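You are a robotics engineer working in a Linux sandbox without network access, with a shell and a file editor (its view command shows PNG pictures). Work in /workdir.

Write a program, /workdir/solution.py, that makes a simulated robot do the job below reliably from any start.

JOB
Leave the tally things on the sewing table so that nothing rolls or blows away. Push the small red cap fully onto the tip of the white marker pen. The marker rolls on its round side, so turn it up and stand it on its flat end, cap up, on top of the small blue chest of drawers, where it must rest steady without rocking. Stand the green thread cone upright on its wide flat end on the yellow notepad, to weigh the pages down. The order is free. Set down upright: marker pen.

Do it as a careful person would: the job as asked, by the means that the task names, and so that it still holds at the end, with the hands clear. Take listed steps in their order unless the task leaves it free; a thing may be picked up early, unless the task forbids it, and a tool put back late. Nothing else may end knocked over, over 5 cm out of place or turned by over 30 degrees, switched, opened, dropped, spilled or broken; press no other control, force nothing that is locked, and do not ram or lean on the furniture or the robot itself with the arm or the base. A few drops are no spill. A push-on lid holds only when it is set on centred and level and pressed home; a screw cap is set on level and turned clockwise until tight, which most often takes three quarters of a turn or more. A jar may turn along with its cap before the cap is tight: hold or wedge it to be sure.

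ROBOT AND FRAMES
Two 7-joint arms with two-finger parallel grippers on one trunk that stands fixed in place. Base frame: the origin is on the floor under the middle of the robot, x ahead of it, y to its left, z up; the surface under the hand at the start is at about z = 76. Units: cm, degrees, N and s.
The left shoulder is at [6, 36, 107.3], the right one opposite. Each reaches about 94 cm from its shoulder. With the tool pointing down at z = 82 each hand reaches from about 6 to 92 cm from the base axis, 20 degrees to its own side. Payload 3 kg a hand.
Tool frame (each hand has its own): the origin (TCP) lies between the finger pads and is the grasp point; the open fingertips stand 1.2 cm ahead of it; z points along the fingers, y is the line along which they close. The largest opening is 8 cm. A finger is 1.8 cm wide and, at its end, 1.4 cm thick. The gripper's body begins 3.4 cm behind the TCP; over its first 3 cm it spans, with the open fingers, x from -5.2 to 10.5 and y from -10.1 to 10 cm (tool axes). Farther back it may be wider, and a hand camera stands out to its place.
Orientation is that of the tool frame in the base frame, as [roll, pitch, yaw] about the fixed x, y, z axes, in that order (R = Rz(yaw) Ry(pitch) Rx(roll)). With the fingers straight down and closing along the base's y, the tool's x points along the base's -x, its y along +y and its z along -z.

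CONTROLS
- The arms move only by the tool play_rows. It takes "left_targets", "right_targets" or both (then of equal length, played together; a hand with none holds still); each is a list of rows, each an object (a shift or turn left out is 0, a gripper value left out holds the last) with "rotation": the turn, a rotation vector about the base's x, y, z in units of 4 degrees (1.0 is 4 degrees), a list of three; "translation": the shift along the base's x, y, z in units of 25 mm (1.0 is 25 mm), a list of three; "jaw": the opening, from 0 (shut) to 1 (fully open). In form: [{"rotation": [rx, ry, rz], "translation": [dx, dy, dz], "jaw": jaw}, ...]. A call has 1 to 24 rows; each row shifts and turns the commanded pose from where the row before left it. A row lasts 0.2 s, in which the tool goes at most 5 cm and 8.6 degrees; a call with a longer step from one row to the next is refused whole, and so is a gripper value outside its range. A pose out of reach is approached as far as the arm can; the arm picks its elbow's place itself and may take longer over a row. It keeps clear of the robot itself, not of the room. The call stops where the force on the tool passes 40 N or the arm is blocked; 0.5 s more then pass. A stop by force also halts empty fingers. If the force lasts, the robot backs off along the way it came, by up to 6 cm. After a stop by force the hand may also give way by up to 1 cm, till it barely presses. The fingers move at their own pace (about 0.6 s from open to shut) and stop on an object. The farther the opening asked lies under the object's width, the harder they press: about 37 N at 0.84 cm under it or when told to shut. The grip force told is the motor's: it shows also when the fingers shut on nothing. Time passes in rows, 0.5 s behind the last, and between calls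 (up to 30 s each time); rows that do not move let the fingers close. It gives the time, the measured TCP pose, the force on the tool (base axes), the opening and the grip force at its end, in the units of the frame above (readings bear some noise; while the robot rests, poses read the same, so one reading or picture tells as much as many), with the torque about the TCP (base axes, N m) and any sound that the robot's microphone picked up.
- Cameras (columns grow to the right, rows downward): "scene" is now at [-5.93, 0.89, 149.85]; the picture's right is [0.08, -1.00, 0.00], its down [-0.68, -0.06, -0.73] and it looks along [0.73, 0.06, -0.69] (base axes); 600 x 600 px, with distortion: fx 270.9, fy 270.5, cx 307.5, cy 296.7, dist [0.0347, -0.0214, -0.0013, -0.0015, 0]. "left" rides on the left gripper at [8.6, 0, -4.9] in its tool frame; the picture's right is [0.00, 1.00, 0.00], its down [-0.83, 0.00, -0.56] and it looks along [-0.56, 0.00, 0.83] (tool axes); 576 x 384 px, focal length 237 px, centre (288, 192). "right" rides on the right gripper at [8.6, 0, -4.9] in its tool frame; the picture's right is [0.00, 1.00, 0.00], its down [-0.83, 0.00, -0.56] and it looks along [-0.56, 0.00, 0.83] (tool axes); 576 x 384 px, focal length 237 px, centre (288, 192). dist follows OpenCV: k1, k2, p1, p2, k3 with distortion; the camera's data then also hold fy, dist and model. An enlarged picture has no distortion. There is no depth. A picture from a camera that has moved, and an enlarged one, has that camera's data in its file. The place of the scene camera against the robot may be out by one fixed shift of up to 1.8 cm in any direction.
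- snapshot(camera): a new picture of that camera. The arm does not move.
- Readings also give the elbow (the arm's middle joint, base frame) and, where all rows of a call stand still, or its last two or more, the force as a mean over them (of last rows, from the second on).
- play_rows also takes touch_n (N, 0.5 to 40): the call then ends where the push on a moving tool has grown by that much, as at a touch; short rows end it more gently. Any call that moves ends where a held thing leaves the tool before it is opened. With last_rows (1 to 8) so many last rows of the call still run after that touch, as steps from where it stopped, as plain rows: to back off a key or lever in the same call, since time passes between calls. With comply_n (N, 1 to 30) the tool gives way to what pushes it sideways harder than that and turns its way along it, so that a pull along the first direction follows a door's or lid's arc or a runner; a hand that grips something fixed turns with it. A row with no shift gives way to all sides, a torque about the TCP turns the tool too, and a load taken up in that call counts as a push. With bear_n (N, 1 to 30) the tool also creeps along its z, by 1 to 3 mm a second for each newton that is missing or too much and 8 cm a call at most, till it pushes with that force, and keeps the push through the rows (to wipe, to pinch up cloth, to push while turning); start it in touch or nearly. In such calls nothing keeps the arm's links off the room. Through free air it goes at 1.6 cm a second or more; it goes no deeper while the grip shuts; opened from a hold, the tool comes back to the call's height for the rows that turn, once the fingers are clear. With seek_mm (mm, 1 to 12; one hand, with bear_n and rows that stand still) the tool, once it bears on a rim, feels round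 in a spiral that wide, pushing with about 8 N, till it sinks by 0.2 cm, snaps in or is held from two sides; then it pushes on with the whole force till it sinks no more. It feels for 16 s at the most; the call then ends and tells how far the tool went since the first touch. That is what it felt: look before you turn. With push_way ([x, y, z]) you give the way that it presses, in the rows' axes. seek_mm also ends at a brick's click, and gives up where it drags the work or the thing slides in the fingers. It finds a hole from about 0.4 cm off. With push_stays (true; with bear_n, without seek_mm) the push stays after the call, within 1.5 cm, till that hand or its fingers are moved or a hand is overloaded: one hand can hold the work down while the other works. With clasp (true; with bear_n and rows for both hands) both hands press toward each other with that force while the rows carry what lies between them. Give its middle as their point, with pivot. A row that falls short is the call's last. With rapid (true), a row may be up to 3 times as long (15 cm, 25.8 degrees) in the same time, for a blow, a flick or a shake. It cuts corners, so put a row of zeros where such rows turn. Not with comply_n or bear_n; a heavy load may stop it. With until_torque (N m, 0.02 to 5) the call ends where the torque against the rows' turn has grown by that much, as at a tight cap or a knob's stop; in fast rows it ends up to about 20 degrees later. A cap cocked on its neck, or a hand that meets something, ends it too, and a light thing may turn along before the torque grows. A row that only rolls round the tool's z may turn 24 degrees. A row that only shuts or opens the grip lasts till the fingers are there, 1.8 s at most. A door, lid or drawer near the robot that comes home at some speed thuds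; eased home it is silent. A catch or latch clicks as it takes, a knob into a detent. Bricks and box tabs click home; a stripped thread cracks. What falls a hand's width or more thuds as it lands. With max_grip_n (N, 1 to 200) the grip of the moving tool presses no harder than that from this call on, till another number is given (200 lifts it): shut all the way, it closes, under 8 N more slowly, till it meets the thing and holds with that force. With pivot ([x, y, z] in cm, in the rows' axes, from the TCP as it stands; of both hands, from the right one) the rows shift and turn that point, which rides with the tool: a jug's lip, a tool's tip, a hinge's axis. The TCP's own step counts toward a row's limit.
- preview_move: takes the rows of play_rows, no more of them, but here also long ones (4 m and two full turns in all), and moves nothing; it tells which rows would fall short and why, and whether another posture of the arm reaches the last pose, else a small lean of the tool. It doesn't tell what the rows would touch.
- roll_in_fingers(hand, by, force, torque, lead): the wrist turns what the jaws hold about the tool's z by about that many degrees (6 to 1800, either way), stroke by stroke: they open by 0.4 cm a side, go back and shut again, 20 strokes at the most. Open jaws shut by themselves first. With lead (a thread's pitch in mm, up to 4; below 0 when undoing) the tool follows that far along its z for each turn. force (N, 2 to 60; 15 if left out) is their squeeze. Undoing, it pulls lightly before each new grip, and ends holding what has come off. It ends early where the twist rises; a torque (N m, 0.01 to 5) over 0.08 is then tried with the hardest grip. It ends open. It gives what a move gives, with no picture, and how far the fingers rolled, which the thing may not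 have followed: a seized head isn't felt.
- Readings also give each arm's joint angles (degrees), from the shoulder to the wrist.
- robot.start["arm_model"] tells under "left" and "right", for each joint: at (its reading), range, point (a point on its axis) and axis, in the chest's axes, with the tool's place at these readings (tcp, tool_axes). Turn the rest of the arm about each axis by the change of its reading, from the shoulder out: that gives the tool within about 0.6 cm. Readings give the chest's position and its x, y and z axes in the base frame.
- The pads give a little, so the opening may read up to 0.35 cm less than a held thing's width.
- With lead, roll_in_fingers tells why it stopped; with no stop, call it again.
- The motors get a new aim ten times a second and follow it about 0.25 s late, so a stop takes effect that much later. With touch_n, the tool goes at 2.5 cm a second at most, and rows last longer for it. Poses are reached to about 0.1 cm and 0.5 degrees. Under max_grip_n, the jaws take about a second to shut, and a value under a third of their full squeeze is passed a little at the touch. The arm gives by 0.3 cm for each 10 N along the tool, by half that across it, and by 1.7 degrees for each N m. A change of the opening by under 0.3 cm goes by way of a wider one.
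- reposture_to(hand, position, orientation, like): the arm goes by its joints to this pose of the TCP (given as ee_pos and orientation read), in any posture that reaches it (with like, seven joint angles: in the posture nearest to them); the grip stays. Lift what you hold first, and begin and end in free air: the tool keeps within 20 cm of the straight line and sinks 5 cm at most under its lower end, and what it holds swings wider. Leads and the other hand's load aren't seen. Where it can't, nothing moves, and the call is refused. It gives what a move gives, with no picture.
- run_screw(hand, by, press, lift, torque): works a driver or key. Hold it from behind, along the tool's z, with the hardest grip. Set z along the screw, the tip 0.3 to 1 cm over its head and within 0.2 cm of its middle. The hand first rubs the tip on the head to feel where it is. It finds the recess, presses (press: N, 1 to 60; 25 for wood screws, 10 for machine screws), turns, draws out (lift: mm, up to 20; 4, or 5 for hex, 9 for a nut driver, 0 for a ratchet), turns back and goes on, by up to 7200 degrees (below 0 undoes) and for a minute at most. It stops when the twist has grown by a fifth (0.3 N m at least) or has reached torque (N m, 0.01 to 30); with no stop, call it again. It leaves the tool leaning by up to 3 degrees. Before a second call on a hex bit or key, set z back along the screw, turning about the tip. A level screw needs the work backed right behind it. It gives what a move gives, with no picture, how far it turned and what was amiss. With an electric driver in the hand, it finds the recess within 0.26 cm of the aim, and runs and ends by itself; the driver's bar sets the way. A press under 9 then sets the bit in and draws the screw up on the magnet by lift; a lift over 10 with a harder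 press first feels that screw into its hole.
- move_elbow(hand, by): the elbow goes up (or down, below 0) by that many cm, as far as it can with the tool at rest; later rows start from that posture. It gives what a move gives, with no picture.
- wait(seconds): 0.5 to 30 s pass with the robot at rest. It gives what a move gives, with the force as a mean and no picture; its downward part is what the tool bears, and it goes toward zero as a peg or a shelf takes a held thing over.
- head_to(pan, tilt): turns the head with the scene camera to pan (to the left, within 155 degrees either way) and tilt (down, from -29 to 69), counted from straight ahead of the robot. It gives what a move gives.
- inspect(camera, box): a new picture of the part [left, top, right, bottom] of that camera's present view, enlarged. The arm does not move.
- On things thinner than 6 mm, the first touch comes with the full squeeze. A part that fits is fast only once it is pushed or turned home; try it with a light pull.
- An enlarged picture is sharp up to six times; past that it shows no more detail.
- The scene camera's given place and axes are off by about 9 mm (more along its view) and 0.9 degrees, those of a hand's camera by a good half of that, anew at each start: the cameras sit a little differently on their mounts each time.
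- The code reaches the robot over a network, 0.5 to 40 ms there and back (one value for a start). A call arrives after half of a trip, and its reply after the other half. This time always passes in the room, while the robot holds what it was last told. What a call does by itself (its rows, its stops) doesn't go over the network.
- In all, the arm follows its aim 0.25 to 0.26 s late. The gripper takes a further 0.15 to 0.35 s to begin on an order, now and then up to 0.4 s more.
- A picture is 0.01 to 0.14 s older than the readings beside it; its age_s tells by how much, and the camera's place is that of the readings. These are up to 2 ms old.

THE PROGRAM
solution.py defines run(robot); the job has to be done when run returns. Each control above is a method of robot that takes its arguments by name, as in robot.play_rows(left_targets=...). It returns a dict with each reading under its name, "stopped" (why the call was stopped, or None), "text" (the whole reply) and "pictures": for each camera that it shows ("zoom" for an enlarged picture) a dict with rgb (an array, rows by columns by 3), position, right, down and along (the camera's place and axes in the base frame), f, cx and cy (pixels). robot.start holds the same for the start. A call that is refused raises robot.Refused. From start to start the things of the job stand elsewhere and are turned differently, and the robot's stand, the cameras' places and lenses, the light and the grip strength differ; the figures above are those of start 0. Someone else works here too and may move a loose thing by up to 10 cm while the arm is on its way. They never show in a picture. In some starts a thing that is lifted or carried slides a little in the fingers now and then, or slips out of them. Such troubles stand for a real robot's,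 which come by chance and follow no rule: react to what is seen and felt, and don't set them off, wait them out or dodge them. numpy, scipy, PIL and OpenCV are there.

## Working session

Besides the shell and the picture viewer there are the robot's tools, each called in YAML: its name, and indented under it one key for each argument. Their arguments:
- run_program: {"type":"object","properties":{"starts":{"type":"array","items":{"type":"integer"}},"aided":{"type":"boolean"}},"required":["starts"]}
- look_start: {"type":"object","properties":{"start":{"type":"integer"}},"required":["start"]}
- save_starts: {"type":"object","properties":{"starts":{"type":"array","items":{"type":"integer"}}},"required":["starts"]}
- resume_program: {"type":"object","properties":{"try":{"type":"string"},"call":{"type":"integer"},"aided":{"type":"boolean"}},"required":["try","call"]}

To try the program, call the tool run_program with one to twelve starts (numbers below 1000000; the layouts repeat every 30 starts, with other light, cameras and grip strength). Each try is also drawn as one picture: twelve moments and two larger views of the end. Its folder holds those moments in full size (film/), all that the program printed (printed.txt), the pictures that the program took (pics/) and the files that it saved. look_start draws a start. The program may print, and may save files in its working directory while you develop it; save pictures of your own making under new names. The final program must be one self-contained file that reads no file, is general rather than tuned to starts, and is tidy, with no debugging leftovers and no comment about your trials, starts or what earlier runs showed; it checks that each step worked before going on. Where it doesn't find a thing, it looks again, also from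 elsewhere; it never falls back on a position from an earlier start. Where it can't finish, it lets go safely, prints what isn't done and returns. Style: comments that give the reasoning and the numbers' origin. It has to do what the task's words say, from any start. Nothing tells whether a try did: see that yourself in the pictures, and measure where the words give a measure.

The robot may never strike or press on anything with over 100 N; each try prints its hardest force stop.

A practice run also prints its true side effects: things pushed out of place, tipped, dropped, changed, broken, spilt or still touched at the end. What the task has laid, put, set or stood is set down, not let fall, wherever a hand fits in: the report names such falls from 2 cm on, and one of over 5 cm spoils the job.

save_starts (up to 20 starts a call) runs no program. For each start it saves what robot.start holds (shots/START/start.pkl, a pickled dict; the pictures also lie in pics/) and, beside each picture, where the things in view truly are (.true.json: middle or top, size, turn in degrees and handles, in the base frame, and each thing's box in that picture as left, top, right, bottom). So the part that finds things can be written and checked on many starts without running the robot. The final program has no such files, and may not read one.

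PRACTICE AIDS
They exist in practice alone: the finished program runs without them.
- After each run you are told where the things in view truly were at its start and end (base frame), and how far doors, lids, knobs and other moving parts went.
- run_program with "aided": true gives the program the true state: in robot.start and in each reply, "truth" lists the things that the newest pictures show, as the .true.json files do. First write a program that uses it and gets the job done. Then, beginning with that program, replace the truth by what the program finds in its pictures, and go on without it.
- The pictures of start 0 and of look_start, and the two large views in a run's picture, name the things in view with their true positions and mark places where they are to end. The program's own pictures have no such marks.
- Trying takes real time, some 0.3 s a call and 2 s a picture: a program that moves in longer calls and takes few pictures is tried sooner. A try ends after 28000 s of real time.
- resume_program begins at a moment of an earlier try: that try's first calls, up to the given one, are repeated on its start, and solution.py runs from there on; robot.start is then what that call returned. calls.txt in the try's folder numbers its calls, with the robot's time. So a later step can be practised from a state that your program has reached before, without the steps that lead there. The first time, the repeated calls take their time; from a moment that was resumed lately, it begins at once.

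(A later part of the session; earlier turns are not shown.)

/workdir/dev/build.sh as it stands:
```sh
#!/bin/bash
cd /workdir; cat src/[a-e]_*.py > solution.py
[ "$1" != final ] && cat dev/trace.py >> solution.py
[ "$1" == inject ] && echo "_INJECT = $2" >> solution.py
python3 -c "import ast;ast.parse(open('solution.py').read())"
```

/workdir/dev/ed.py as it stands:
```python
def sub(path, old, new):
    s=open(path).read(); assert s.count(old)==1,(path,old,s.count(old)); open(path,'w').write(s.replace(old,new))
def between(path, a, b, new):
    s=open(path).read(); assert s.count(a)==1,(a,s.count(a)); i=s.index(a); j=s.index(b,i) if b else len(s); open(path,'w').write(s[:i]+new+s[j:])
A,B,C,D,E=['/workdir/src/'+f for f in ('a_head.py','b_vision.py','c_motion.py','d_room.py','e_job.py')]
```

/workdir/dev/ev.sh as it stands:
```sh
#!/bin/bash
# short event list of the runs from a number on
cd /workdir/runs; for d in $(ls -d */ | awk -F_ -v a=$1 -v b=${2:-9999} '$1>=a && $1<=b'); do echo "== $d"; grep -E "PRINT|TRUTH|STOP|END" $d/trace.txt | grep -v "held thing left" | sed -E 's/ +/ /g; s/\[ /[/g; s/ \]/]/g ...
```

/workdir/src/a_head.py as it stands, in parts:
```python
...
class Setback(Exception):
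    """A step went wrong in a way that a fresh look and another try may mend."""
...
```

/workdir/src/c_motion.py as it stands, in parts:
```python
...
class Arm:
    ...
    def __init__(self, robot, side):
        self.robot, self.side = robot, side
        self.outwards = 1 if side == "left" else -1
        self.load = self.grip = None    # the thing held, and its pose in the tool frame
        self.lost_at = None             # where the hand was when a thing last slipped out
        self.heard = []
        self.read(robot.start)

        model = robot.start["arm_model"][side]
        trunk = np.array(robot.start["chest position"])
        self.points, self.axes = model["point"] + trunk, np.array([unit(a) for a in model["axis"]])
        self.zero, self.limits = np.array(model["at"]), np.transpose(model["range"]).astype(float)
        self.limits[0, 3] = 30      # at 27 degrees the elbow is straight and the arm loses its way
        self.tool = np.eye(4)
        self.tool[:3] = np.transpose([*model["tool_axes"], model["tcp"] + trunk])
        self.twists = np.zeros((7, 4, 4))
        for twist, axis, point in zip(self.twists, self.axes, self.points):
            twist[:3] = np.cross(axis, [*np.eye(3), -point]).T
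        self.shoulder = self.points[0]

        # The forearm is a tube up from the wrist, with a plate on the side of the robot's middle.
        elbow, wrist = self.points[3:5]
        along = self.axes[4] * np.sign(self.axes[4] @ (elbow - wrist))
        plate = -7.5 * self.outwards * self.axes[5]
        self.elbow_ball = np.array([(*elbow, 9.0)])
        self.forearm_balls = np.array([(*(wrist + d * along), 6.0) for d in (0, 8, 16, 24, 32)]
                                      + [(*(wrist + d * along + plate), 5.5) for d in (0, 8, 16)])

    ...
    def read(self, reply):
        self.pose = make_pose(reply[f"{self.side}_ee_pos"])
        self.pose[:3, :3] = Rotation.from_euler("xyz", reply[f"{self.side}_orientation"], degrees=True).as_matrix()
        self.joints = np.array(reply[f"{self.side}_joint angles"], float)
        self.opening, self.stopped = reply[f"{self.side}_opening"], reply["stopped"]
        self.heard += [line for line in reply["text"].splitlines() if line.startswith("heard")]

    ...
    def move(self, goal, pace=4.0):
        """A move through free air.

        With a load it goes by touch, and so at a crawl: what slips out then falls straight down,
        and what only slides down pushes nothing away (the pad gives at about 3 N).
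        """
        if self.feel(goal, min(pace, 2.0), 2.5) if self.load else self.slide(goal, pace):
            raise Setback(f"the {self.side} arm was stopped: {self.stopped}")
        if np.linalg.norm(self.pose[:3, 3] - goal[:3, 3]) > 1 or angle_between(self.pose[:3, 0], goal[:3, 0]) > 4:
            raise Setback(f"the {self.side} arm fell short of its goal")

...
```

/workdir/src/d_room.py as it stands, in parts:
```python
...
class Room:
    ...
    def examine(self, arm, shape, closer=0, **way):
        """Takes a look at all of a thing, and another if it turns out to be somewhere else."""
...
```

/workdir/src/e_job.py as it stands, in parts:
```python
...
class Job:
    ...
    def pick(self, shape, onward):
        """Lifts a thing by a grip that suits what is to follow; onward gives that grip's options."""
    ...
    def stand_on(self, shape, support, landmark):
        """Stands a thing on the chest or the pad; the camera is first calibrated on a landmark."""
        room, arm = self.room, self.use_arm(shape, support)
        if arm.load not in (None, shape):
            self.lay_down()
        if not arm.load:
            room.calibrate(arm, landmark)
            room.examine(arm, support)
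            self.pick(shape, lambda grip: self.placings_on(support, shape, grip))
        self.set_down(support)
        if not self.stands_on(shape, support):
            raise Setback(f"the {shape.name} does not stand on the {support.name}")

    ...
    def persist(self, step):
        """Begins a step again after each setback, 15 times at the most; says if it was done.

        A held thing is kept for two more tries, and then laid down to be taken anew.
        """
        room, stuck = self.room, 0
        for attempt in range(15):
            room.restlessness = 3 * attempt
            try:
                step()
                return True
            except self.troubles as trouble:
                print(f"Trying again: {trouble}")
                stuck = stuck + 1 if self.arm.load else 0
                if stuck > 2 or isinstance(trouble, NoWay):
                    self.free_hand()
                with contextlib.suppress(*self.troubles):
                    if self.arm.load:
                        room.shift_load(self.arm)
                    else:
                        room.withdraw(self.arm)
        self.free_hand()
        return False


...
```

View /tmp/m.png

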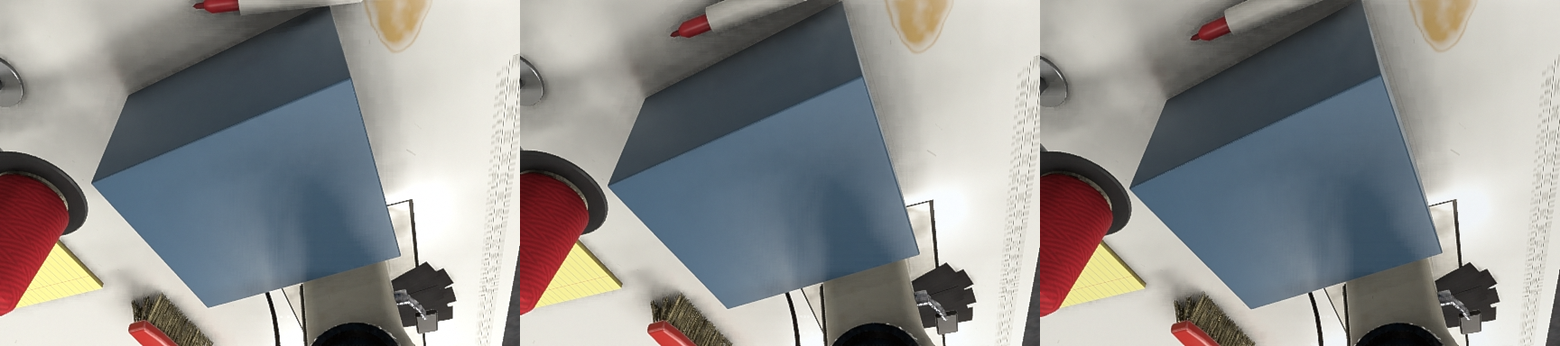

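```bash
cd /workdir && python3 - <<'EOF'
exec(open('dev/ed.py').read())
sub(E,'''            room.examine(arm, support)
            self.pick(''','''            room.examine(arm, support)
            room.examine(arm, shape)
            self.pick(''')
sub(C,'''        self.heard = []
''','''        self.heard, self.knocks = [], 0
''')
sub(C,'''            raise Setback(f"the {self.side} arm was stopped: {self.stopped}")''','''            self.knocks += not self.load
            raise Setback(f"the {self.side} arm met something on its way")''')
sub(E,'''        for attempt in range(15):
            room.restlessness''','''        for attempt in range(15):
            if sum(arm.knocks for arm in room.arms) > 2:    # the table is not as modelled: do no more harm
                break
            room.restlessness''')
EOF
dev/build.sh
```

```text
(no output)
```

run_program:
  starts: [63,64,48,78,93,108]
  aided: true

```text
start 63: the program ran to its end; ended at 231 s after 182 calls; force stops 0; side effects: none; picture: runs/033_start63/film.png
truly, at the start (base frame, cm): marker pen middle [61.9, 35.9, 76.9], turned 124.0 degrees; small parts chest middle [79.4, 24.6, 82.1], turned 80.0 degrees; green thread cone middle [59.2, -25.9, 82.0], turned 170.0 degrees; tally pad middle [78.5, -18.4, 76.4], turned 13.0 degrees; red thread cone middle [73.5, 1.0, 89.0], turned 180.0 degrees; marker cap middle [58.0, 24.8, 78.3], turned 180.0 degrees; handwheel middle [88.3, 24.5, 96.2], turned to 0.0 degrees (shut 0.0, open 360.0); upper parts drawer middle [79.5, 25.3, 83.7], slid to 0.0 (shut 0.0, open 11.0); bobbin winder latch middle [93.3, 21.9, 102.0], turned to -35.0 degrees (shut -35.0, open 10.0)
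truly, at the end (base frame, cm): marker pen middle [78.3, 25.6, 94.3], turned -94.0 degrees; small parts chest middle [79.4, 24.6, 82.1], turned 80.0 degrees; green thread cone middle [79.3, -19.6, 82.8], turned 148.0 degrees; tally pad middle [78.5, -18.4, 76.4], turned 13.0 degrees
truly, parts that move: handwheel turns from 0 (shut) to 360 (open) degrees: 0 at the start, 0 to 0 on the way, 0 at the end; upper parts drawer slides from 0 (shut) to 110 (open) mm: 0 at the start, 0 to 0 on the way, 0 at the end; bobbin winder latch turns from -35 (shut) to 10 (open) degrees: -35 at the start, -35 to -35 on the way, -35 at the end; lower parts drawer slides from 0 (shut) to 110 (open) mm: 0 at the start, 0 to 0 on the way, 0 at the end; stitch length dial turns from -105 (shut) to 105 (open) degrees: -15 at the start, -15 to -15 on the way, -15 at the end; reverse lever turns from 0 (shut) to 25 (open) degrees: -0 at the start, -0 to -0 on the way, -0 at the end; speed dial turns from -90 (shut) to 90 (open) degrees: 0 at the start, 0 to 0 on the way, 0 at the end; bobbin winder spindle turns from 0 (shut) to 360 (open) degrees: 0 at the start, 0 to 0 on the way, 0 at the end

start 64: the program ran to its end; ended at 286 s after 215 calls; force stops 0; side effects: none; picture: runs/033_start64/film.png
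truly, at the start (base frame, cm): marker pen middle [61.9, 30.9, 76.9], turned 124.0 degrees; small parts chest middle [81.9, 20.8, 82.1], turned -96.0 degrees; green thread cone middle [56.0, -16.7, 82.0], turned 17.0 degrees; tally pad middle [75.3, -28.9, 76.4], turned 5.0 degrees; handwheel middle [88.3, 19.5, 96.2], turned to 0.0 degrees (shut 0.0, open 360.0); red thread cone middle [73.5, -4.0, 89.0], turned 180.0 degrees; marker cap middle [58.0, 19.8, 78.3], turned 180.0 degrees; bobbin winder latch middle [93.3, 16.9, 102.0], turned to -35.0 degrees (shut -35.0, open 10.0); upper parts drawer middle [81.8, 20.0, 83.7], slid to 0.0 (shut 0.0, open 11.0); bobbin winder spindle middle [96.5, 17.4, 101.4], turned to 0.0 degrees (shut 0.0, open 360.0); stitch length dial middle [96.5, 25.6, 92.8], turned to -15.0 degrees (shut -105.0, open 105.0); lower parts drawer middle [81.8, 20.0, 77.9], slid to 0.0 (shut 0.0, open 11.0); reverse lever middle [96.3, 26.0, 86.8], turned to -0.0 degrees (shut 0.0, open 25.0)
truly, at the end (base frame, cm): marker pen middle [78.7, 21.1, 94.3], turned -76.0 degrees; small parts chest middle [81.9, 20.8, 82.1], turned -96.0 degrees; green thread cone middle [75.8, -30.0, 82.8], turned 31.0 degrees; tally pad middle [75.3, -28.9, 76.4], turned 5.0 degrees
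truly, parts that move: handwheel turns from 0 (shut) to 360 (open) degrees: 0 at the start, 0 to 0 on the way, 0 at the end; bobbin winder latch turns from -35 (shut) to 10 (open) degrees: -35 at the start, -35 to -35 on the way, -35 at the end; upper parts drawer slides from 0 (shut) to 110 (open) mm: 0 at the start, 0 to 0 on the way, 0 at the end; bobbin winder spindle turns from 0 (shut) to 360 (open) degrees: 0 at the start, 0 to 0 on the way, 0 at the end; stitch length dial turns from -105 (shut) to 105 (open) degrees: -15 at the start, -15 to -15 on the way, -15 at the end; lower parts drawer slides from 0 (shut) to 110 (open) mm: 0 at the start, 0 to 0 on the way, 0 at the end; reverse lever turns from 0 (shut) to 25 (open) degrees: -0 at the start, -0 to -0 on the way, -0 at the end; speed dial turns from -90 (shut) to 90 (open) degrees: 0 at the start, 0 to 0 on the way, 0 at the end

start 48: the program ran to its end; ended at 223 s after 167 calls; force stops 0; side effects: none; picture: runs/033_start48/film.png
truly, at the start (base frame, cm): marker pen middle [61.8, 30.9, 76.9], turned 124.0 degrees; small parts chest middle [81.8, 18.2, 82.1], turned -87.0 degrees; green thread cone middle [59.0, -28.0, 82.0], turned 91.0 degrees; tally pad middle [79.0, -21.3, 76.4], turned 1.0 degrees; red thread cone middle [73.5, -4.0, 89.0], turned -180.0 degrees; handwheel middle [88.3, 19.5, 96.2], turned to 0.0 degrees (shut 0.0, open 360.0); speed dial middle [93.9, 23.6, 103.7], turned to 0.0 degrees (shut -90.0, open 90.0); marker cap middle [58.0, 19.8, 78.3], turned -180.0 degrees; bobbin winder latch middle [93.3, 16.9, 102.0], turned to -35.0 degrees (shut -35.0, open 10.0); upper parts drawer middle [81.8, 17.5, 83.7], slid to 0.0 (shut 0.0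, open 11.0); bobbin winder spindle middle [96.5, 17.4, 101.4], turned to 0.0 degrees (shut 0.0, open 360.0); stitch length dial middle [96.5, 25.7, 92.8], turned to -15.0 degrees (shut -105.0, open 105.0); lower parts drawer middle [81.8, 17.5, 77.9], slid to 0.0 (shut 0.0, open 11.0); reverse lever middle [96.2, 26.1, 86.8], turned to -0.0 degrees (shut 0.0, open 25.0)
truly, at the end (base frame, cm): marker pen middle [80.7, 19.0, 94.3], turned -81.0 degrees; small parts chest middle [81.8, 18.2, 82.1], turned -87.0 degrees; green thread cone middle [79.3, -22.3, 82.8], turned 121.0 degrees; tally pad middle [79.0, -21.3, 76.4], turned 1.0 degrees
truly, parts that move: handwheel turns from 0 (shut) to 360 (open) degrees: 0 at the start, 0 to 0 on the way, 0 at the end; speed dial turns from -90 (shut) to 90 (open) degrees: 0 at the start, 0 to 0 on the way, 0 at the end; bobbin winder latch turns from -35 (shut) to 10 (open) degrees: -35 at the start, -35 to -35 on the way, -35 at the end; upper parts drawer slides from 0 (shut) to 110 (open) mm: 0 at the start, 0 to 0 on the way, 0 at the end; bobbin winder spindle turns from 0 (shut) to 360 (open) degrees: 0 at the start, 0 to 0 on the way, 0 at the end; stitch length dial turns from -105 (shut) to 105 (open) degrees: -15 at the start, -15 to -15 on the way, -15 at the end; lower parts drawer slides from 0 (shut) to 110 (open) mm: 0 at the start, 0 to 0 on the way, 0 at the end; reverse lever turns from 0 (shut) to 25 (open) degrees: -0 at the start, -0 to -0 on the way, -0 at the end

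start 78: the program ran to its end; ended at 221 s after 165 calls; force stops 0; side effects: none; picture: runs/033_start78/film.png
truly, at the start (base frame, cm): marker pen middle [61.9, 30.9, 76.9], turned 124.0 degrees; small parts chest middle [81.8, 18.2, 82.1], turned -87.0 degrees; green thread cone middle [59.0, -28.0, 82.0], turned 91.0 degrees; tally pad middle [79.0, -21.3, 76.4], turned 1.0 degrees; red thread cone middle [73.5, -4.0, 89.0], turned 180.0 degrees; marker cap middle [58.0, 19.8, 78.3], turned 180.0 degrees; handwheel middle [88.3, 19.5, 96.2], turned to 0.0 degrees (shut 0.0, open 360.0); upper parts drawer middle [81.8, 17.4, 83.7], slid to 0.0 (shut 0.0, open 11.0); lower parts drawer middle [81.8, 17.4, 77.9], slid to 0.0 (shut 0.0, open 11.0); bobbin winder latch middle [93.3, 16.9, 102.0], turned to -35.0 degrees (shut -35.0, open 10.0); stitch length dial middle [96.5, 25.6, 92.8], turned to -15.0 degrees (shut -105.0, open 105.0)
truly, at the end (base frame, cm): marker pen middle [78.5, 18.1, 94.3], turned -67.0 degrees; small parts chest middle [81.8, 18.2, 82.1], turned -87.0 degrees; green thread cone middle [79.4, -22.3, 82.8], turned 130.0 degrees; tally pad middle [79.0, -21.3, 76.4], turned 1.0 degrees
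truly, parts that move: handwheel turns from 0 (shut) to 360 (open) degrees: 0 at the start, 0 to 0 on the way, 0 at the end; upper parts drawer slides from 0 (shut) to 110 (open) mm: 0 at the start, 0 to 0 on the way, 0 at the end; lower parts drawer slides from 0 (shut) to 110 (open) mm: 0 at the start, 0 to 0 on the way, 0 at the end; bobbin winder latch turns from -35 (shut) to 10 (open) degrees: -35 at the start, -35 to -35 on the way, -35 at the end; stitch length dial turns from -105 (shut) to 105 (open) degrees: -15 at the start, -15 to -15 on the way, -15 at the end; reverse lever turns from 0 (shut) to 25 (open) degrees: -0 at the start, -0 to -0 on the way, -0 at the end; speed dial turns from -90 (shut) to 90 (open) degrees: 0 at the start, 0 to 0 on the way, 0 at the end; bobbin winder spindle turns from 0 (shut) to 360 (open) degrees: 0 at the start, 0 to 0 on the way, 0 at the end

start 93: the program ran to its end; ended at 223 s after 167 calls; force stops 0; side effects: none; picture: runs/033_start93/film.png
truly, at the start (base frame, cm): marker pen middle [61.9, 35.9, 76.9], turned 124.0 degrees; small parts chest middle [79.4, 24.6, 82.1], turned 80.0 degrees; green thread cone middle [59.2, -25.9, 82.0], turned 170.0 degrees; tally pad middle [78.5, -18.4, 76.4], turned 13.0 degrees; marker cap middle [58.0, 24.8, 78.3], turned 180.0 degrees; red thread cone middle [73.5, 1.0, 89.0], turned 180.0 degrees; handwheel middle [88.3, 24.5, 96.2], turned to 0.0 degrees (shut 0.0, open 360.0); bobbin winder latch middle [93.3, 21.9, 102.0], turned to -35.0 degrees (shut -35.0, open 10.0)
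truly, at the end (base frame, cm): marker pen middle [79.1, 24.8, 94.3], turned -88.0 degrees; small parts chest middle [79.4, 24.6, 82.1], turned 80.0 degrees; green thread cone middle [79.0, -19.1, 82.8], turned -157.0 degrees; tally pad middle [78.5, -18.4, 76.4], turned 13.0 degrees
truly, parts that move: handwheel turns from 0 (shut) to 360 (open) degrees: 0 at the start, 0 to 0 on the way, 0 at the end; bobbin winder latch turns from -35 (shut) to 10 (open) degrees: -35 at the start, -35 to -35 on the way, -35 at the end; reverse lever turns from 0 (shut) to 25 (open) degrees: -0 at the start, -0 to -0 on the way, -0 at the end; upper parts drawer slides from 0 (shut) to 110 (open) mm: 0 at the start, 0 to 0 on the way, 0 at the end; lower parts drawer slides from 0 (shut) to 110 (open) mm: 0 at the start, 0 to 0 on the way, 0 at the end; stitch length dial turns from -105 (shut) to 105 (open) degrees: -15 at the start, -15 to -15 on the way, -15 at the end; speed dial turns from -90 (shut) to 90 (open) degrees: 0 at the start, 0 to 0 on the way, 0 at the end; bobbin winder spindle turns from 0 (shut) to 360 (open) degrees: 0 at the start, 0 to 0 on the way, 0 at the end

start 108: the program ran to its end; ended at 229 s after 171 calls; force stops 0; side effects: none; picture: runs/033_start108/film.png
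truly, at the start (base frame, cm): marker pen middle [61.9, 30.9, 76.9], turned 124.0 degrees; small parts chest middle [81.8, 18.2, 82.1], turned -87.0 degrees; green thread cone middle [59.0, -28.0, 82.0], turned 91.0 degrees; tally pad middle [79.0, -21.3, 76.4], turned 1.0 degrees; red thread cone middle [73.5, -4.0, 89.0], turned 180.0 degrees; marker cap middle [58.0, 19.8, 78.3], turned 180.0 degrees; handwheel middle [88.3, 19.5, 96.2], turned to 0.0 degrees (shut 0.0, open 360.0); bobbin winder latch middle [93.3, 16.9, 102.0], turned to -35.0 degrees (shut -35.0, open 10.0); upper parts drawer middle [81.8, 17.4, 83.7], slid to 0.0 (shut 0.0, open 11.0); bobbin winder spindle middle [96.5, 17.4, 101.4], turned to 0.0 degrees (shut 0.0, open 360.0); lower parts drawer middle [81.8, 17.4, 77.9], slid to 0.0 (shut 0.0, open 11.0); stitch length dial middle [96.5, 25.6, 92.8], turned to -15.0 degrees (shut -105.0, open 105.0); reverse lever middle [96.3, 26.0, 86.8], turned to -0.0 degrees (shut 0.0, open 25.0)
truly, at the end (base frame, cm): marker pen middle [80.3, 19.2, 94.3], turned -90.0 degrees; small parts chest middle [81.8, 18.2, 82.1], turned -87.0 degrees; green thread cone middle [79.3, -22.1, 82.8], turned 128.0 degrees; tally pad middle [79.0, -21.3, 76.4], turned 1.0 degrees
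truly, parts that move: handwheel turns from 0 (shut) to 360 (open) degrees: 0 at the start, 0 to 0 on the way, 0 at the end; bobbin winder latch turns from -35 (shut) to 10 (open) degrees: -35 at the start, -35 to -35 on the way, -35 at the end; upper parts drawer slides from 0 (shut) to 110 (open) mm: 0 at the start, 0 to 0 on the way, 0 at the end; bobbin winder spindle turns from 0 (shut) to 360 (open) degrees: 0 at the start, 0 to 0 on the way, 0 at the end; lower parts drawer slides from 0 (shut) to 110 (open) mm: 0 at the start, 0 to 0 on the way, 0 at the end; stitch length dial turns from -105 (shut) to 105 (open) degrees: -15 at the start, -15 to -15 on the way, -15 at the end; reverse lever turns from 0 (shut) to 25 (open) degrees: -0 at the start, -0 to -0 on the way, -0 at the end; speed dial turns from -90 (shut) to 90 (open) degrees: 0 at the start, 0 to 0 on the way, 0 at the end
```

```bash
cd /workdir && ls && wc -l src/*.py && cat dev/build.sh && W=130 dev/ev.sh 33 | head -120
```

```text
dev
pics
runs
shots
solution.py
src
src_v1
start0
summ.py
  160 src/a_head.py
  313 src/b_vision.py
  285 src/c_motion.py
  334 src/d_room.py
  436 src/e_job.py
 1528 total
#!/bin/bash
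cd /workdir; cat src/[a-e]_*.py > solution.py
[ "$1" != final ] && cat dev/trace.py >> solution.py
[ "$1" == inject ] && echo "_INJECT = $2" >> solution.py
python3 -c "import ast;ast.parse(open('solution.py').read())"
== 033_start108/
[44 50s] take cone right grip 10 open 5.28
[88 105s] take marker left grip 78 open 1.66
[126 156s] take cap left grip 20 open 2.1
[154 203s] hook True [0.38, -0.07, -0.16, -0.3, -0.5, -0.73]
[158 206s] lean 0.4 foot [0. 0. -0.]
[171 229s] Done.
[171 229s] END real 265
== 033_start48/
[39 47s] take cone right grip 10 open 5.31
[87 103s] take marker left grip 78 open 1.62
[121 151s] take cap left grip 20 open 2.11
[150 198s] hook True [0.34, 0.04, -0.05, -0.11, -0.27, -0.49]
[154 201s] lean 1.1 foot [0.2 0.01 0.11]
[167 223s] Done.
[167 223s] END real 257
== 033_start63/
[33 36s] TRUTH moved green thread cone [59.2, -25.9, 82] [61.2, -21.5, 82] 170 168 0 play_rows
[36 36s] ! the cone has moved
[59 61s] take cone right grip 10 open 5.1
[103 114s] take marker left grip 78 open 1.66
[137 160s] take cap left grip 20 open 2.1
[165 207s] hook True [0.42, -0.03, -0.17, -0.24, -0.49, -0.74]
[169 209s] lean 0.6 foot [0.09 0.05 0.03]
[182 231s] Done.
[182 231s] END real 266
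== 033_start64/
[38 43s] take cone right grip 10 open 5.1
[82 101s] take marker left grip 78 open 1.62
[88 111s] lost at [15. 28. 13.] tilt 55
[88 111s] ! the marker slipped out of the fingers
[92 114s] landed [('marker', [14, 27, 1], -131)] chest [31. 20.]
[110 139s] take marker left grip 78 open 1.63
[145 186s] take cap left grip 20 open 2.13
[173 228s] hook False [0.14, -0.07, 0.15, 0.13, 0.06, -0.02]
[198 263s] hook True [0.33, -0.08, -0.18, -0.32, -0.56, -0.74]
[202 265s] lean 0.5 foot [0.24 -0.08 0.02]
[215 286s] Done.
[215 286s] END real 312
== 033_start78/
[40 48s] take cone right grip 10 open 5.25
[84 102s] take marker left grip 78 open 1.62
[119 148s] take cap left grip 20 open 2.09
[148 197s] hook True [0.23, -0.02, -0.16, -0.28, -0.5, -0.72]
[152 200s] lean 0.6 foot [0.14 0.04 -0.03]
[165 221s] Done.
[165 221s] END real 247
== 033_start93/
[42 44s] take cone right grip 10 open 5.36
[87 102s] take marker left grip 78 open 1.64
[122 152s] take cap left grip 20 open 2.06
[150 198s] hook True [0.35, 0.03, -0.12, -0.22, -0.33, -0.59]
[154 201s] lean 0.4 foot [0.05 0.01 0.02]
[167 223s] Done.
[167 223s] END real 249
```

```bash
cd /workdir && cat src/a_head.py src/b_vision.py
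```

```text
"""Cap the marker, stand it on the chest of drawers, and stand the green cone on the notepad.

One hand stands the marker on the chest and then pushes the cap onto it from above, so the job
also works where only one arm reaches that side of the table.  Things are found by fitting their
outlines to the pictures; every move is first played on a model of the arm and checked against a
model of the table.  Units: cm, degrees, N.  A pose is a 4 x 4 matrix in the base frame.
"""
import contextlib
import itertools

import cv2
import numpy as np
from scipy.ndimage import binary_fill_holes, map_coordinates
from scipy.optimize import least_squares
from scipy.spatial.transform import Rotation

TABLE_Z, FULL_OPENING = 76.0, 8.0   # given with the robot
TABLE_WIDTH = 80.0                  # this and all sizes below are measured in the cameras' pictures
CHEST_SIZE = (16.0, 18.0, 12.2)     # the drawers pull out along the first of these
PAD_SIZE = (21.0, 27.5, 0.8)        # the yellow page, without its red binding
BARREL_TOP, NECK_TOP = 8.77, 11.27  # marker: heights of the two steps over its flat end
UP = np.array([0.0, 0.0, 1.0])


class Setback(Exception):
    """A step went wrong in a way that a fresh look and another try may mend."""


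class NoWay(Setback):
    """None of the wished poses can be reached without touching something."""


# ---------------------------------------------------------------- geometry

def unit(v):
    return np.asarray(v, float) / np.linalg.norm(v)


def level(heading):
    """The horizontal unit vector of a heading."""
    return np.array([np.cos(np.radians(heading)), np.sin(np.radians(heading)), 0.0])


def heading_of(v):
    return float(np.degrees(np.arctan2(v[1], v[0])))


def angle_between(a, b):
    return float(np.degrees(np.arccos(np.clip(unit(a) @ unit(b), -1, 1))))


def make_pose(position=(0, 0, 0), turn=(0, 0, 0)):
    """The pose at a position, turned by a rotation vector."""
    pose = np.eye(4)
    pose[:3, :3] = Rotation.from_rotvec(turn, degrees=True).as_matrix()
    pose[:3, 3] = position
    return pose


def shifted(pose, by):
    return make_pose(by) @ pose


def turned(pose, turn, about):
    return make_pose(about, turn) @ make_pose(-np.asarray(about)) @ pose


def swung(pose, direction, about):
    """A pose turned by the least angle that brings its z into a direction."""
    return turned(pose, Rotation.align_vectors(direction, pose[:3, 2])[0].as_rotvec(degrees=True), about)


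def apply(pose, points):
    return np.asarray(points, float) @ pose[:3, :3].T + pose[:3, 3]


def stands(pose):
    return pose[2, 2] > 0.9


def tool_pose(position, heading, tilt):
    """Fingers down and camera behind, then tilted so that the fingers point towards the heading."""
    down = make_pose(turn=(0, 180 - tilt, 0))
    return make_pose(position, heading * UP) @ down


def backed_off(tool, distance):
    return tool @ make_pose(-distance * UP)


def loose(width):
    """The opening that leaves 1.3 cm on each side of a thing."""
    return min(width + 2.6, FULL_OPENING)


# ---------------------------------------------------------------- the things' shapes

def lathe(*profile):
    """Points round a convex turned part, from its (height, radius) pairs."""
    a = np.linspace(0, 2 * np.pi, 40, endpoint=False)
    return np.vstack([np.c_[r * np.cos(a), r * np.sin(a), np.full_like(a, z)] for z, r in profile])


def cuboid(size, foot=(0, 0, 0)):
    corners = itertools.product((-0.5, 0.5), (-0.5, 0.5), (0, 1))
    return np.array(list(corners)) * size + foot


class Shape:
    """A thing in its own frame: the origin under its foot, z upwards when it stands.

    Only its coloured parts are listed, as convex solids or as faces of four corners, since white
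    and grey do not show against the table.
    A grip is the TCP's height on the axis, the tool's tilt from it, and a price for that choice.
    """

    def __init__(self, name, colour, parts, match, length=0.0, radius=0.0, slant=0.0, top_grips=(), side_grips=()):
        self.name, self.colour, self.parts = name, colour, parts
        self.top_grips, self.side_grips = top_grips, side_grips
        self.match = match          # the least overlap with a picture that counts as seeing it
        self.length, self.radius = length, radius
        self.slant = slant          # how far the axis dips when the thing lies on its side
        points = np.vstack(parts)
        self.low, self.high = points.min(0), points.max(0)
        self.middle = UP * (self.low + self.high) / 2
        self.reach = np.linalg.norm(points - self.middle, axis=1).max()

    def grips(self, pose):
        return stands(pose) and self.top_grips or self.side_grips

    def resting(self, floor, heading, lying):
        """The pose on a level floor, with the coloured middle over the base frame's origin."""
        pose = make_pose(turn=heading * UP)
        if lying:
            pose = pose @ make_pose(turn=(0, 90 + self.slant, 0))
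        x, y, _ = apply(pose, self.middle)
        return shifted(pose, (-x, -y, floor + (self.radius if lying else 0.0)))


# Grips tilted below zero come from the side with the camera towards the top, as a lying thing
# needs.  The cone is held just under the end of its winding, where the palm clears its tube.
MARKER = Shape("marker", "red",
               [lathe((BARREL_TOP, 0.56), (10.75, 0.56), (11.33, 0.29)),
                lathe((11.33, 0.19), (11.92, 0.19), (12.2, 0.02))],
               match=0.75, length=12.2, radius=0.9, side_grips=((6.2, -78, 0), (6.2, -88, 5), (6.2, -68, 25)))
CAP = Shape("cap", "red",
            [lathe((0, 0.9), (4.49, 0.9), (4.75, 0.7)), cuboid((0.44, 0.32, 3.5), (1.02, 0, 0.82))],
            match=0.78, length=4.75, radius=0.9,
            top_grips=((3.5, 20, 0), (3.5, 32, 3), (3.6, 45, 10), (3.5, 5, 10), (3.4, -20, 20), (3.3, -40, 25)),
            side_grips=((2.9, -80, 0), (2.9, -62, 5)))
PEN = Shape("capped marker", "red", [part + BARREL_TOP * UP for part in CAP.parts],
            match=0.78, length=BARREL_TOP + CAP.length, radius=0.9, side_grips=MARKER.side_grips)
BARREL = Shape("barrel", "white", [lathe((0, 1.0), (BARREL_TOP, 1.0))], match=1)   # 0.1 cm too wide
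CONE = Shape("cone", "green", [lathe((0.4, 2.95), (1.2, 3.38), (10.3, 2.43))],
             match=0.65, length=12.0, radius=3.4, slant=6.0,
             top_grips=((9.0, 10, 0), (9.0, 28, 3), (9.0, 45, 10)), side_grips=((8.0, -80, 0),))
# The chest is blue on its top, back and flanks; the drawers on its +x side are grey.
CHEST = Shape("chest", "blue", [cuboid(CHEST_SIZE)[corners] for corners in
                                ([1, 3, 5, 7], [0, 1, 2, 3], [0, 1, 4, 5], [2, 3, 6, 7])], match=0.7)
PAD = Shape("pad", "yellow", [cuboid(PAD_SIZE)], match=0.6)
# ---------------------------------------------------------------- pictures

class Camera:
    """What is learnt about one camera: its colour cast and how it sits on its mount."""

    def __init__(self, picture):
        # The brighter half of any wide view is table, wall and robot, all of them neutral grey.
        pixels = picture["rgb"].reshape(-1, 3).astype(float)
        bright = pixels[(pixels.min(1) > np.median(pixels.min(1))) & (pixels.max(1) < 250)]
        self.gain = np.median(bright.mean(1, keepdims=True) / bright, axis=0)
        self.mount = np.zeros(6)    # shift and turn from the reported pose, in the camera's axes
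        self.landmark = None        # the thing from which that was found


class View:
    """A picture without distortion and colour cast, and the camera that took it.

    What lies behind the given balls (the arms) counts as unseen.
    """

    def __init__(self, picture, camera, balls=()):
        self.camera, self.f = camera, picture["f"]
        self.centre = np.array([picture["cx"], picture["cy"]]) - 0.5    # to whole-pixel indices
        rgb = np.ascontiguousarray(picture["rgb"])
        if "dist" in picture:
            matrix = np.array([[self.f, 0, self.centre[0]], [0, self.f, self.centre[1]], [0, 0, 1]])
            rgb = cv2.undistort(rgb, matrix, np.asarray(picture["dist"], float))
        self.rgb = cv2.GaussianBlur(rgb * camera.gain, (0, 0), 0.8)
        self.size = np.array(rgb.shape[1::-1])
        self.reported = np.eye(4)
        self.reported[:3] = np.transpose([picture[k] for k in ("right", "down", "along", "position")])
        self.masks = {}
        self.clear = np.ones(rgb.shape[:2], np.uint8)
        for ball in balls:
            (u, v), depth = self.project(ball[:3])
            if depth > ball[3] + 1:
                cv2.circle(self.clear, (round(u), round(v)), round(self.f * (ball[3] + 0.2) / depth), 0, -1)

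    def pose(self):
        return self.reported @ make_pose(self.camera.mount[:3], self.camera.mount[3:])

    def project(self, points):
        """Pixels and depths of points; what lies behind the lens lands far outside the picture."""
        pose = self.pose()
        local = (np.asarray(points, float) - pose[:3, 3]) @ pose[:3, :3]
        depth = np.maximum(local[..., 2], 0.5)
        return self.centre + self.f * local[..., :2] / depth[..., None], depth

    def shows(self, pixels):
        return np.all((pixels >= 0) & (pixels <= self.size - 1), axis=-1)

    def at_height(self, pixel, z):
        """Where a pixel's ray meets a level, or None if it does not."""
        pose = self.pose()
        ray = pose[:3, :3] @ np.append((pixel - self.centre) / self.f, 1)
        along = (z - pose[2, 3]) / ray[2]
        return pose[:3, 3] + along * ray if along > 0 else None

    def mask(self, colour):
        """Colours are told by ratios of the channels, which shade leaves alone.

        The limits lie about midway between a thing under glare and its nearest look-alike: the
        brown door and the stain for red and yellow, the floor and the vivid crate for blue.
        """
        if colour not in self.masks:
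            r, g, b = np.moveaxis(self.rgb, 2, 0)
            if colour == "red":
                mask = (r - g > 0.12 * (r + g) + 3) & (b > g - 0.07 * r) & (r - b > 0.6 * (r - g))
            elif colour == "green":
                mask = (g - r > 0.1 * (g + r) + 2) & (g - b > 0.3 * (g - r))
            elif colour == "yellow":
                mask = (g - b > 0.08 * (g + b) + 4) & (abs(r - g) < 0.45 * (g - b))
            else:
                mask = (b - r > 0.035 * (b + r) + 4) & (b < 2.6 * r) & (g - r > 0.25 * (b - r))
            kernel = np.ones((3, 3), np.uint8)
            mask = cv2.morphologyEx(mask.astype(np.uint8), cv2.MORPH_CLOSE, kernel)
            self.masks[colour] = cv2.morphologyEx(mask, cv2.MORPH_OPEN, kernel)
        return self.masks[colour]

    def blobs(self, colour):
        """Centre and area of each patch of a colour, the largest first."""
        _, _, stats, centres = cv2.connectedComponentsWithStats(self.mask(colour))
        return sorted(zip(centres[1:], stats[1:, cv2.CC_STAT_AREA]), key=lambda blob: -blob[1])[:15]

    def hulls(self, shape, pose):
        """The outline of each part of a thing, as a convex polygon of pixels."""
        lens, along = self.reported[:3, 3], self.reported[:3, 2]
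        for part in shape.parts:
            points = apply(pose, part)
            middle = points.mean(0)
            if len(part) == 4 and (lens - middle) @ (middle - apply(pose, shape.middle)) < 0:
                continue    # a face that is turned away
            # What reaches behind the lens is cut off 1.5 cm before it.
            depths = (points - lens) @ along - 1.5
            ahead, behind = depths > 0, depths <= 0
            shares = depths[ahead, None] / (depths[ahead, None] - depths[behind])
            cuts = points[ahead, None] + shares[..., None] * (points[behind] - points[ahead, None])
            if ahead.any():
                pixels = self.project(np.vstack([points[ahead], cuts.reshape(-1, 3)]))[0]
                yield pixels[cv2.convexHull(pixels.astype(np.float32), returnPoints=False)[:, 0]]

    def drawn(self, shape, pose):
        mask = np.zeros(self.rgb.shape[:2], np.uint8)
        for hull in self.hulls(shape, pose):
            cv2.fillConvexPoly(mask, np.rint(hull * 16).astype(np.int32), 1, shift=4)
        return mask

    def unhidden(self, shape, pose):
        """Where a thing could show: clear of the arms and, seen from behind, of its own barrel."""
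        if shape in (MARKER, PEN) and apply(np.linalg.inv(pose), self.reported[:3, 3])[2] < BARREL_TOP:
            return self.clear > self.drawn(BARREL, pose)
        return self.clear > 0

    def share_seen(self, shape, pose):
        """How much of a thing's outline lies in the picture and is not hidden."""
        whole = sum(cv2.contourArea(hull.astype(np.float32)) for hull in self.hulls(shape, pose))
        return (self.drawn(shape, pose) & self.unhidden(shape, pose)).sum() / max(whole, 1)

    def patch(self, shape, pose, slack):
        """The patches of a thing's colour that come within some cm of its outline at a pose, and
        how many cm outside that outline each pixel lies."""
        scale = self.f / np.linalg.norm(apply(pose, shape.middle) - self.reported[:3, 3])     # pixels to a cm
        away = cv2.distanceTransform(1 - self.drawn(shape, pose), cv2.DIST_L2, 3) / scale
        mask = self.mask(shape.colour)
        if shape is CHEST:      # without the thin frame round its drawers
            mask = cv2.morphologyEx(mask, cv2.MORPH_OPEN, np.ones((int(0.5 * scale) * 2 + 1,) * 2, np.uint8))
        count, labels = cv2.connectedComponents(mask)
        near = np.bincount(labels[(away <= slack) & (mask > 0)], minlength=count)
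        # Beside the main patch, one that mostly lies elsewhere is something else.
        patch = ((near > 0) & ((near == near.max()) | (2 * near > np.bincount(labels.ravel()))))[labels]
        return binary_fill_holes(patch).astype(np.uint8), away     # such as glare, or the cap's dark mouth

    def overlap(self, shape, pose, expected=False):
        """Intersection over union of a thing's outline and the patch under it: 1 is a match.

        For a thing that is expected there only a band round it counts, since its patch may run
        on into something of the same colour behind it.
        """
        patch, away = self.patch(shape, pose, 0)
        if len(shape.parts) == 1 and patch.any():       # convex: a notch is something in front of it
            cv2.fillConvexPoly(patch, cv2.convexHull(cv2.findNonZero(patch)), 1)
        counted = self.unhidden(shape, pose) & (away < (0.12 * shape.reach if expected else np.inf))
        drawn, patch = (away == 0)[counted], patch[counted] > 0
        return (drawn & patch).sum() / max((drawn | patch).sum(), 1)

    def edge(self, shape, pose, slack):
        """Up to 160 points of the patch's edge near a thing, each at the steepest change of colour.

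        A threshold alone would misplace the edge by a pixel against light or dark ground, which
        matters where distance is judged from width.
        """
        patch, away = self.patch(shape, pose, slack)
        contours, _ = cv2.findContours(patch, cv2.RETR_EXTERNAL, cv2.CHAIN_APPROX_NONE)
        if not contours:
            return np.zeros((0, 2))
        points = np.vstack([c[:, 0] for c in contours])
        points = points[np.all((points > 3) & (points < self.size - 4), axis=1)]
        points = points[(self.unhidden(shape, pose) & (away < slack + 0.4 * shape.reach))[points[:, 1], points[:, 0]]]
        points = points[::len(points) // 160 + 1]
        slope_v, slope_u = np.gradient(cv2.GaussianBlur(patch.astype(float), (0, 0), 2))
        normals = np.c_[slope_u[points[:, 1], points[:, 0]], slope_v[points[:, 1], points[:, 0]]]
        normals /= np.linalg.norm(normals, axis=1, keepdims=True) + 1e-9
        steps = np.arange(-4, 4.1, 0.5)
        line = points[:, None] + steps[:, None] * normals[:, None]
        colours = np.stack([map_coordinates(self.rgb[..., c], (line[..., 1], line[..., 0]), order=1,
                                            mode="nearest") for c in range(3)], axis=-1)
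        change = np.linalg.norm(np.gradient(colours, axis=1), axis=-1)
        weight = np.maximum(change - 0.6 * change.max(1, keepdims=True), 1e-9)
        return points + normals * (weight @ steps / weight.sum(1))[:, None]

    def misses(self, shape, pose, points):
        """How many pixels each point lies outside a thing's outline."""
        distances = [np.full(len(points), 1000.0)]
        for hull in self.hulls(shape, pose):
            sides = np.roll(hull, -1, axis=0) - hull
            normals = sides[:, ::-1] * (1, -1) / (np.linalg.norm(sides, axis=1, keepdims=True) + 1e-9)
            distances.append((points @ normals.T - (hull * normals).sum(1)).max(1))
        return np.min(distances, axis=0)


# How far a fit may change a pose: shift along x, y, z; turn about x, y, z; spin about its own axis.
ON_SURFACE = (5, 5, 0, 0, 0, 60, 0)
ROLLING = (5, 5, 0, 0, 0, 60, 90)
# In the fingers z is the thing's axis and y the line of closing.  Closing shifts it a little;
# after that it can only slide and swivel between the flat pads.
JUST_GRIPPED = (0.3, 0.3, 0.3, 0, 0, 0, 30)
CARRIED = (0.15, 0.03, 0.5, 0, 4, 0, 10)
SLIPPED = (0.4, 0.05, 0.8, 0, 10, 0, 10)
MOUNT_SPREAD = (0.35, 0.35, 0.35, 0.35, 0.35, 0.35)     # the stated 5 mm and 0.5 degrees, per axis


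def fit(shape, pose, views, freedom, slack=0.5, frame=None, calibrate=False):
    """The pose near a guess whose outline suits the views best.

    The freedom counts in a frame, if none is given in the base's axes at the thing's middle.
    With calibrate, the mount of the camera that took the views is fitted along with it.
    """
    edges = [view.edge(shape, pose, slack) for view in views]
    if min(len(edge) for edge in edges) < 12:
        return pose
    free = np.flatnonzero(freedom)
    spread = np.r_[np.take(freedom, free), MOUNT_SPREAD if calibrate else ()]
    if frame is None:
        frame = make_pose(apply(pose, shape.middle))
    in_frame = np.linalg.inv(frame) @ pose

    def changed(x):
        change = np.zeros(7)
        change[free] = x[:len(free)]
        if calibrate:
            views[0].camera.mount = x[len(free):].copy()
        return frame @ make_pose(change[:3], change[3:6]) @ in_frame @ make_pose(turn=change[6] * UP)

    def residuals(x, tolerance, stiffness):
        candidate = changed(x * spread)
        miss = np.concatenate([v.misses(shape, candidate, e) for v, e in zip(views, edges)])
        # Edges made by whatever hides part of the thing are outliers: the Cauchy loss drops them.
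        return np.r_[np.sign(miss) * tolerance * np.sqrt(np.log1p((miss / tolerance) ** 2)), stiffness * x]

    def solved(*stages):
        x = np.zeros(len(spread))
        for stage in stages:
            x = least_squares(residuals, x, args=stage, ftol=1e-4, max_nfev=25).x
        return x

    # Turning is held back at first, or the cap's clip would swing round to make up for a shift.
    # The coarse stages reach far, but something of the same colour behind can lead them astray.
    coarse, fine = ((12.0, np.where(spread > 20, 200, 2)), (8.0, 2), (3.0, 2)), (1.0, 2)
    best = min(solved(*coarse, fine), solved(fine), key=lambda x: np.linalg.norm(residuals(x, *fine)))
    return changed(best * spread)


def mouth_checked(pose, view):
    """The cap's pose, turned end for end if the end in view is the other one.

    The outline hardly tells the ends apart, but the mouth is at most 0.7 times as bright as its
    rim, while the closed end is even.
    """
    lens = apply(np.linalg.inv(pose), view.pose()[:3, 3])
    end = 0 if lens[2] < CAP.length / 2 else CAP.length
    rings = view.project(apply(pose, lathe((end, 0.3), (end, 0.7))))[0]
    if abs(unit(lens - end * UP)[2]) < 0.3 or not view.shows(rings).all():
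        return pose
    middle, rim = np.median(map_coordinates(view.rgb[..., 0], rings.T[::-1], order=1).reshape(2, -1), axis=1)
    return pose if (middle < 0.83 * rim) == (end == 0) else pose @ make_pose(CAP.length * UP, (180, 0, 0))


def freedom_at_rest(shape, pose):
    return ROLLING if shape in (CAP, PEN) and not stands(pose) else ON_SURFACE


def resting_poses(shape, view, pixel, floor):
    """The ways in which a thing may stand or lie on a floor and show at a pixel."""
    clipped = shape in (CAP, PEN)
    headings = range(0, 360, 90) if clipped else (0,) if shape.radius else range(0, 360, 30)
    poses = [shape.resting(floor, heading, False) for heading in headings]
    if shape.radius:
        spins = (-60, 60) if clipped else (0,)      # a lying cap rolls until its clip is down
        poses += [shape.resting(floor, heading, True) @ make_pose(turn=spin * UP)
                  for heading in range(0, 360, 30) for spin in spins]
    for pose in poses:
        place = view.at_height(pixel, apply(pose, shape.middle)[2])
        if place is not None:
            yield shifted(pose, place * (1, 1, 0))


def centred(shape, pose, view, pixel):
    """A pose moved on its level so that the centre of its outline falls on a pixel."""
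    moments, z = cv2.moments(view.drawn(shape, pose)), apply(pose, shape.middle)[2]
    centre = np.array([moments["m10"], moments["m01"]]) / max(moments["m00"], 1)
    wanted, got = view.at_height(pixel, z), view.at_height(centre, z)
    return pose if wanted is None or got is None else shifted(pose, wanted - got)


def find_table(views, weights):
    """The table's frame: origin in the middle of its near edge, x into the table.

    The views are laid flat on the table's level, bright counting for the table and dark (the
    floor) against it; a pattern of the near edge and both sides is then slid and turned over their
    mean.  In a sum the far parts, which more cameras see, would outweigh the near edge.
    """
    half = 150
    xs = np.arange(-half, half + 1.0)
    grid = np.stack([*np.meshgrid(xs, xs), np.full((len(xs), len(xs)), TABLE_Z)], axis=-1)
    evidence, witnesses = np.zeros((2, *grid.shape[:2]), np.float32)
    for view, weight in zip(views, weights):
        pixels, depth = view.project(grid)
        u, v = np.moveaxis(np.clip(np.rint(pixels), 0, view.size - 1).astype(int), -1, 0)
        seen = view.shows(pixels) & (depth > 5) & (view.clear[v, u] > 0)
        light = view.rgb.min(2)[v, u]
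        if seen.any():
            white = np.percentile(light[seen], 90)
            evidence += weight * seen * np.clip((light / white - 0.47) * 8, -1, 1)
            witnesses += weight * seen
    evidence /= np.maximum(witnesses, min(weights))
    band, depth, side = 5, 50, int(TABLE_WIDTH / 2)
    pattern = -np.ones((2 * (side + band), depth + band), np.float32)
    pattern[band:-band, band:] = 1
    pattern[2 * band:-2 * band, 2 * band:] = 0
    origin = np.array([band - 0.5, band + side - 0.5])

    def match(yaw):
        matrix = cv2.getRotationMatrix2D((half, half), yaw, 1)
        scores = cv2.matchTemplate(cv2.warpAffine(evidence, matrix, evidence.shape), pattern, cv2.TM_CCORR)
        scores[:, :half] = scores[:, half + 90:] = 0    # the near edge is ahead and within reach
        _, score, _, corner = cv2.minMaxLoc(scores)
        return score, yaw, np.array(corner) + origin - half

    rough = max(match(yaw) for yaw in range(-100, 101, 2))[1]
    _, yaw, place = max(match(yaw) for yaw in rough + np.arange(-2, 2.1, 0.5))
    return make_pose(turn=yaw * UP) @ make_pose((*place, TABLE_Z))
```

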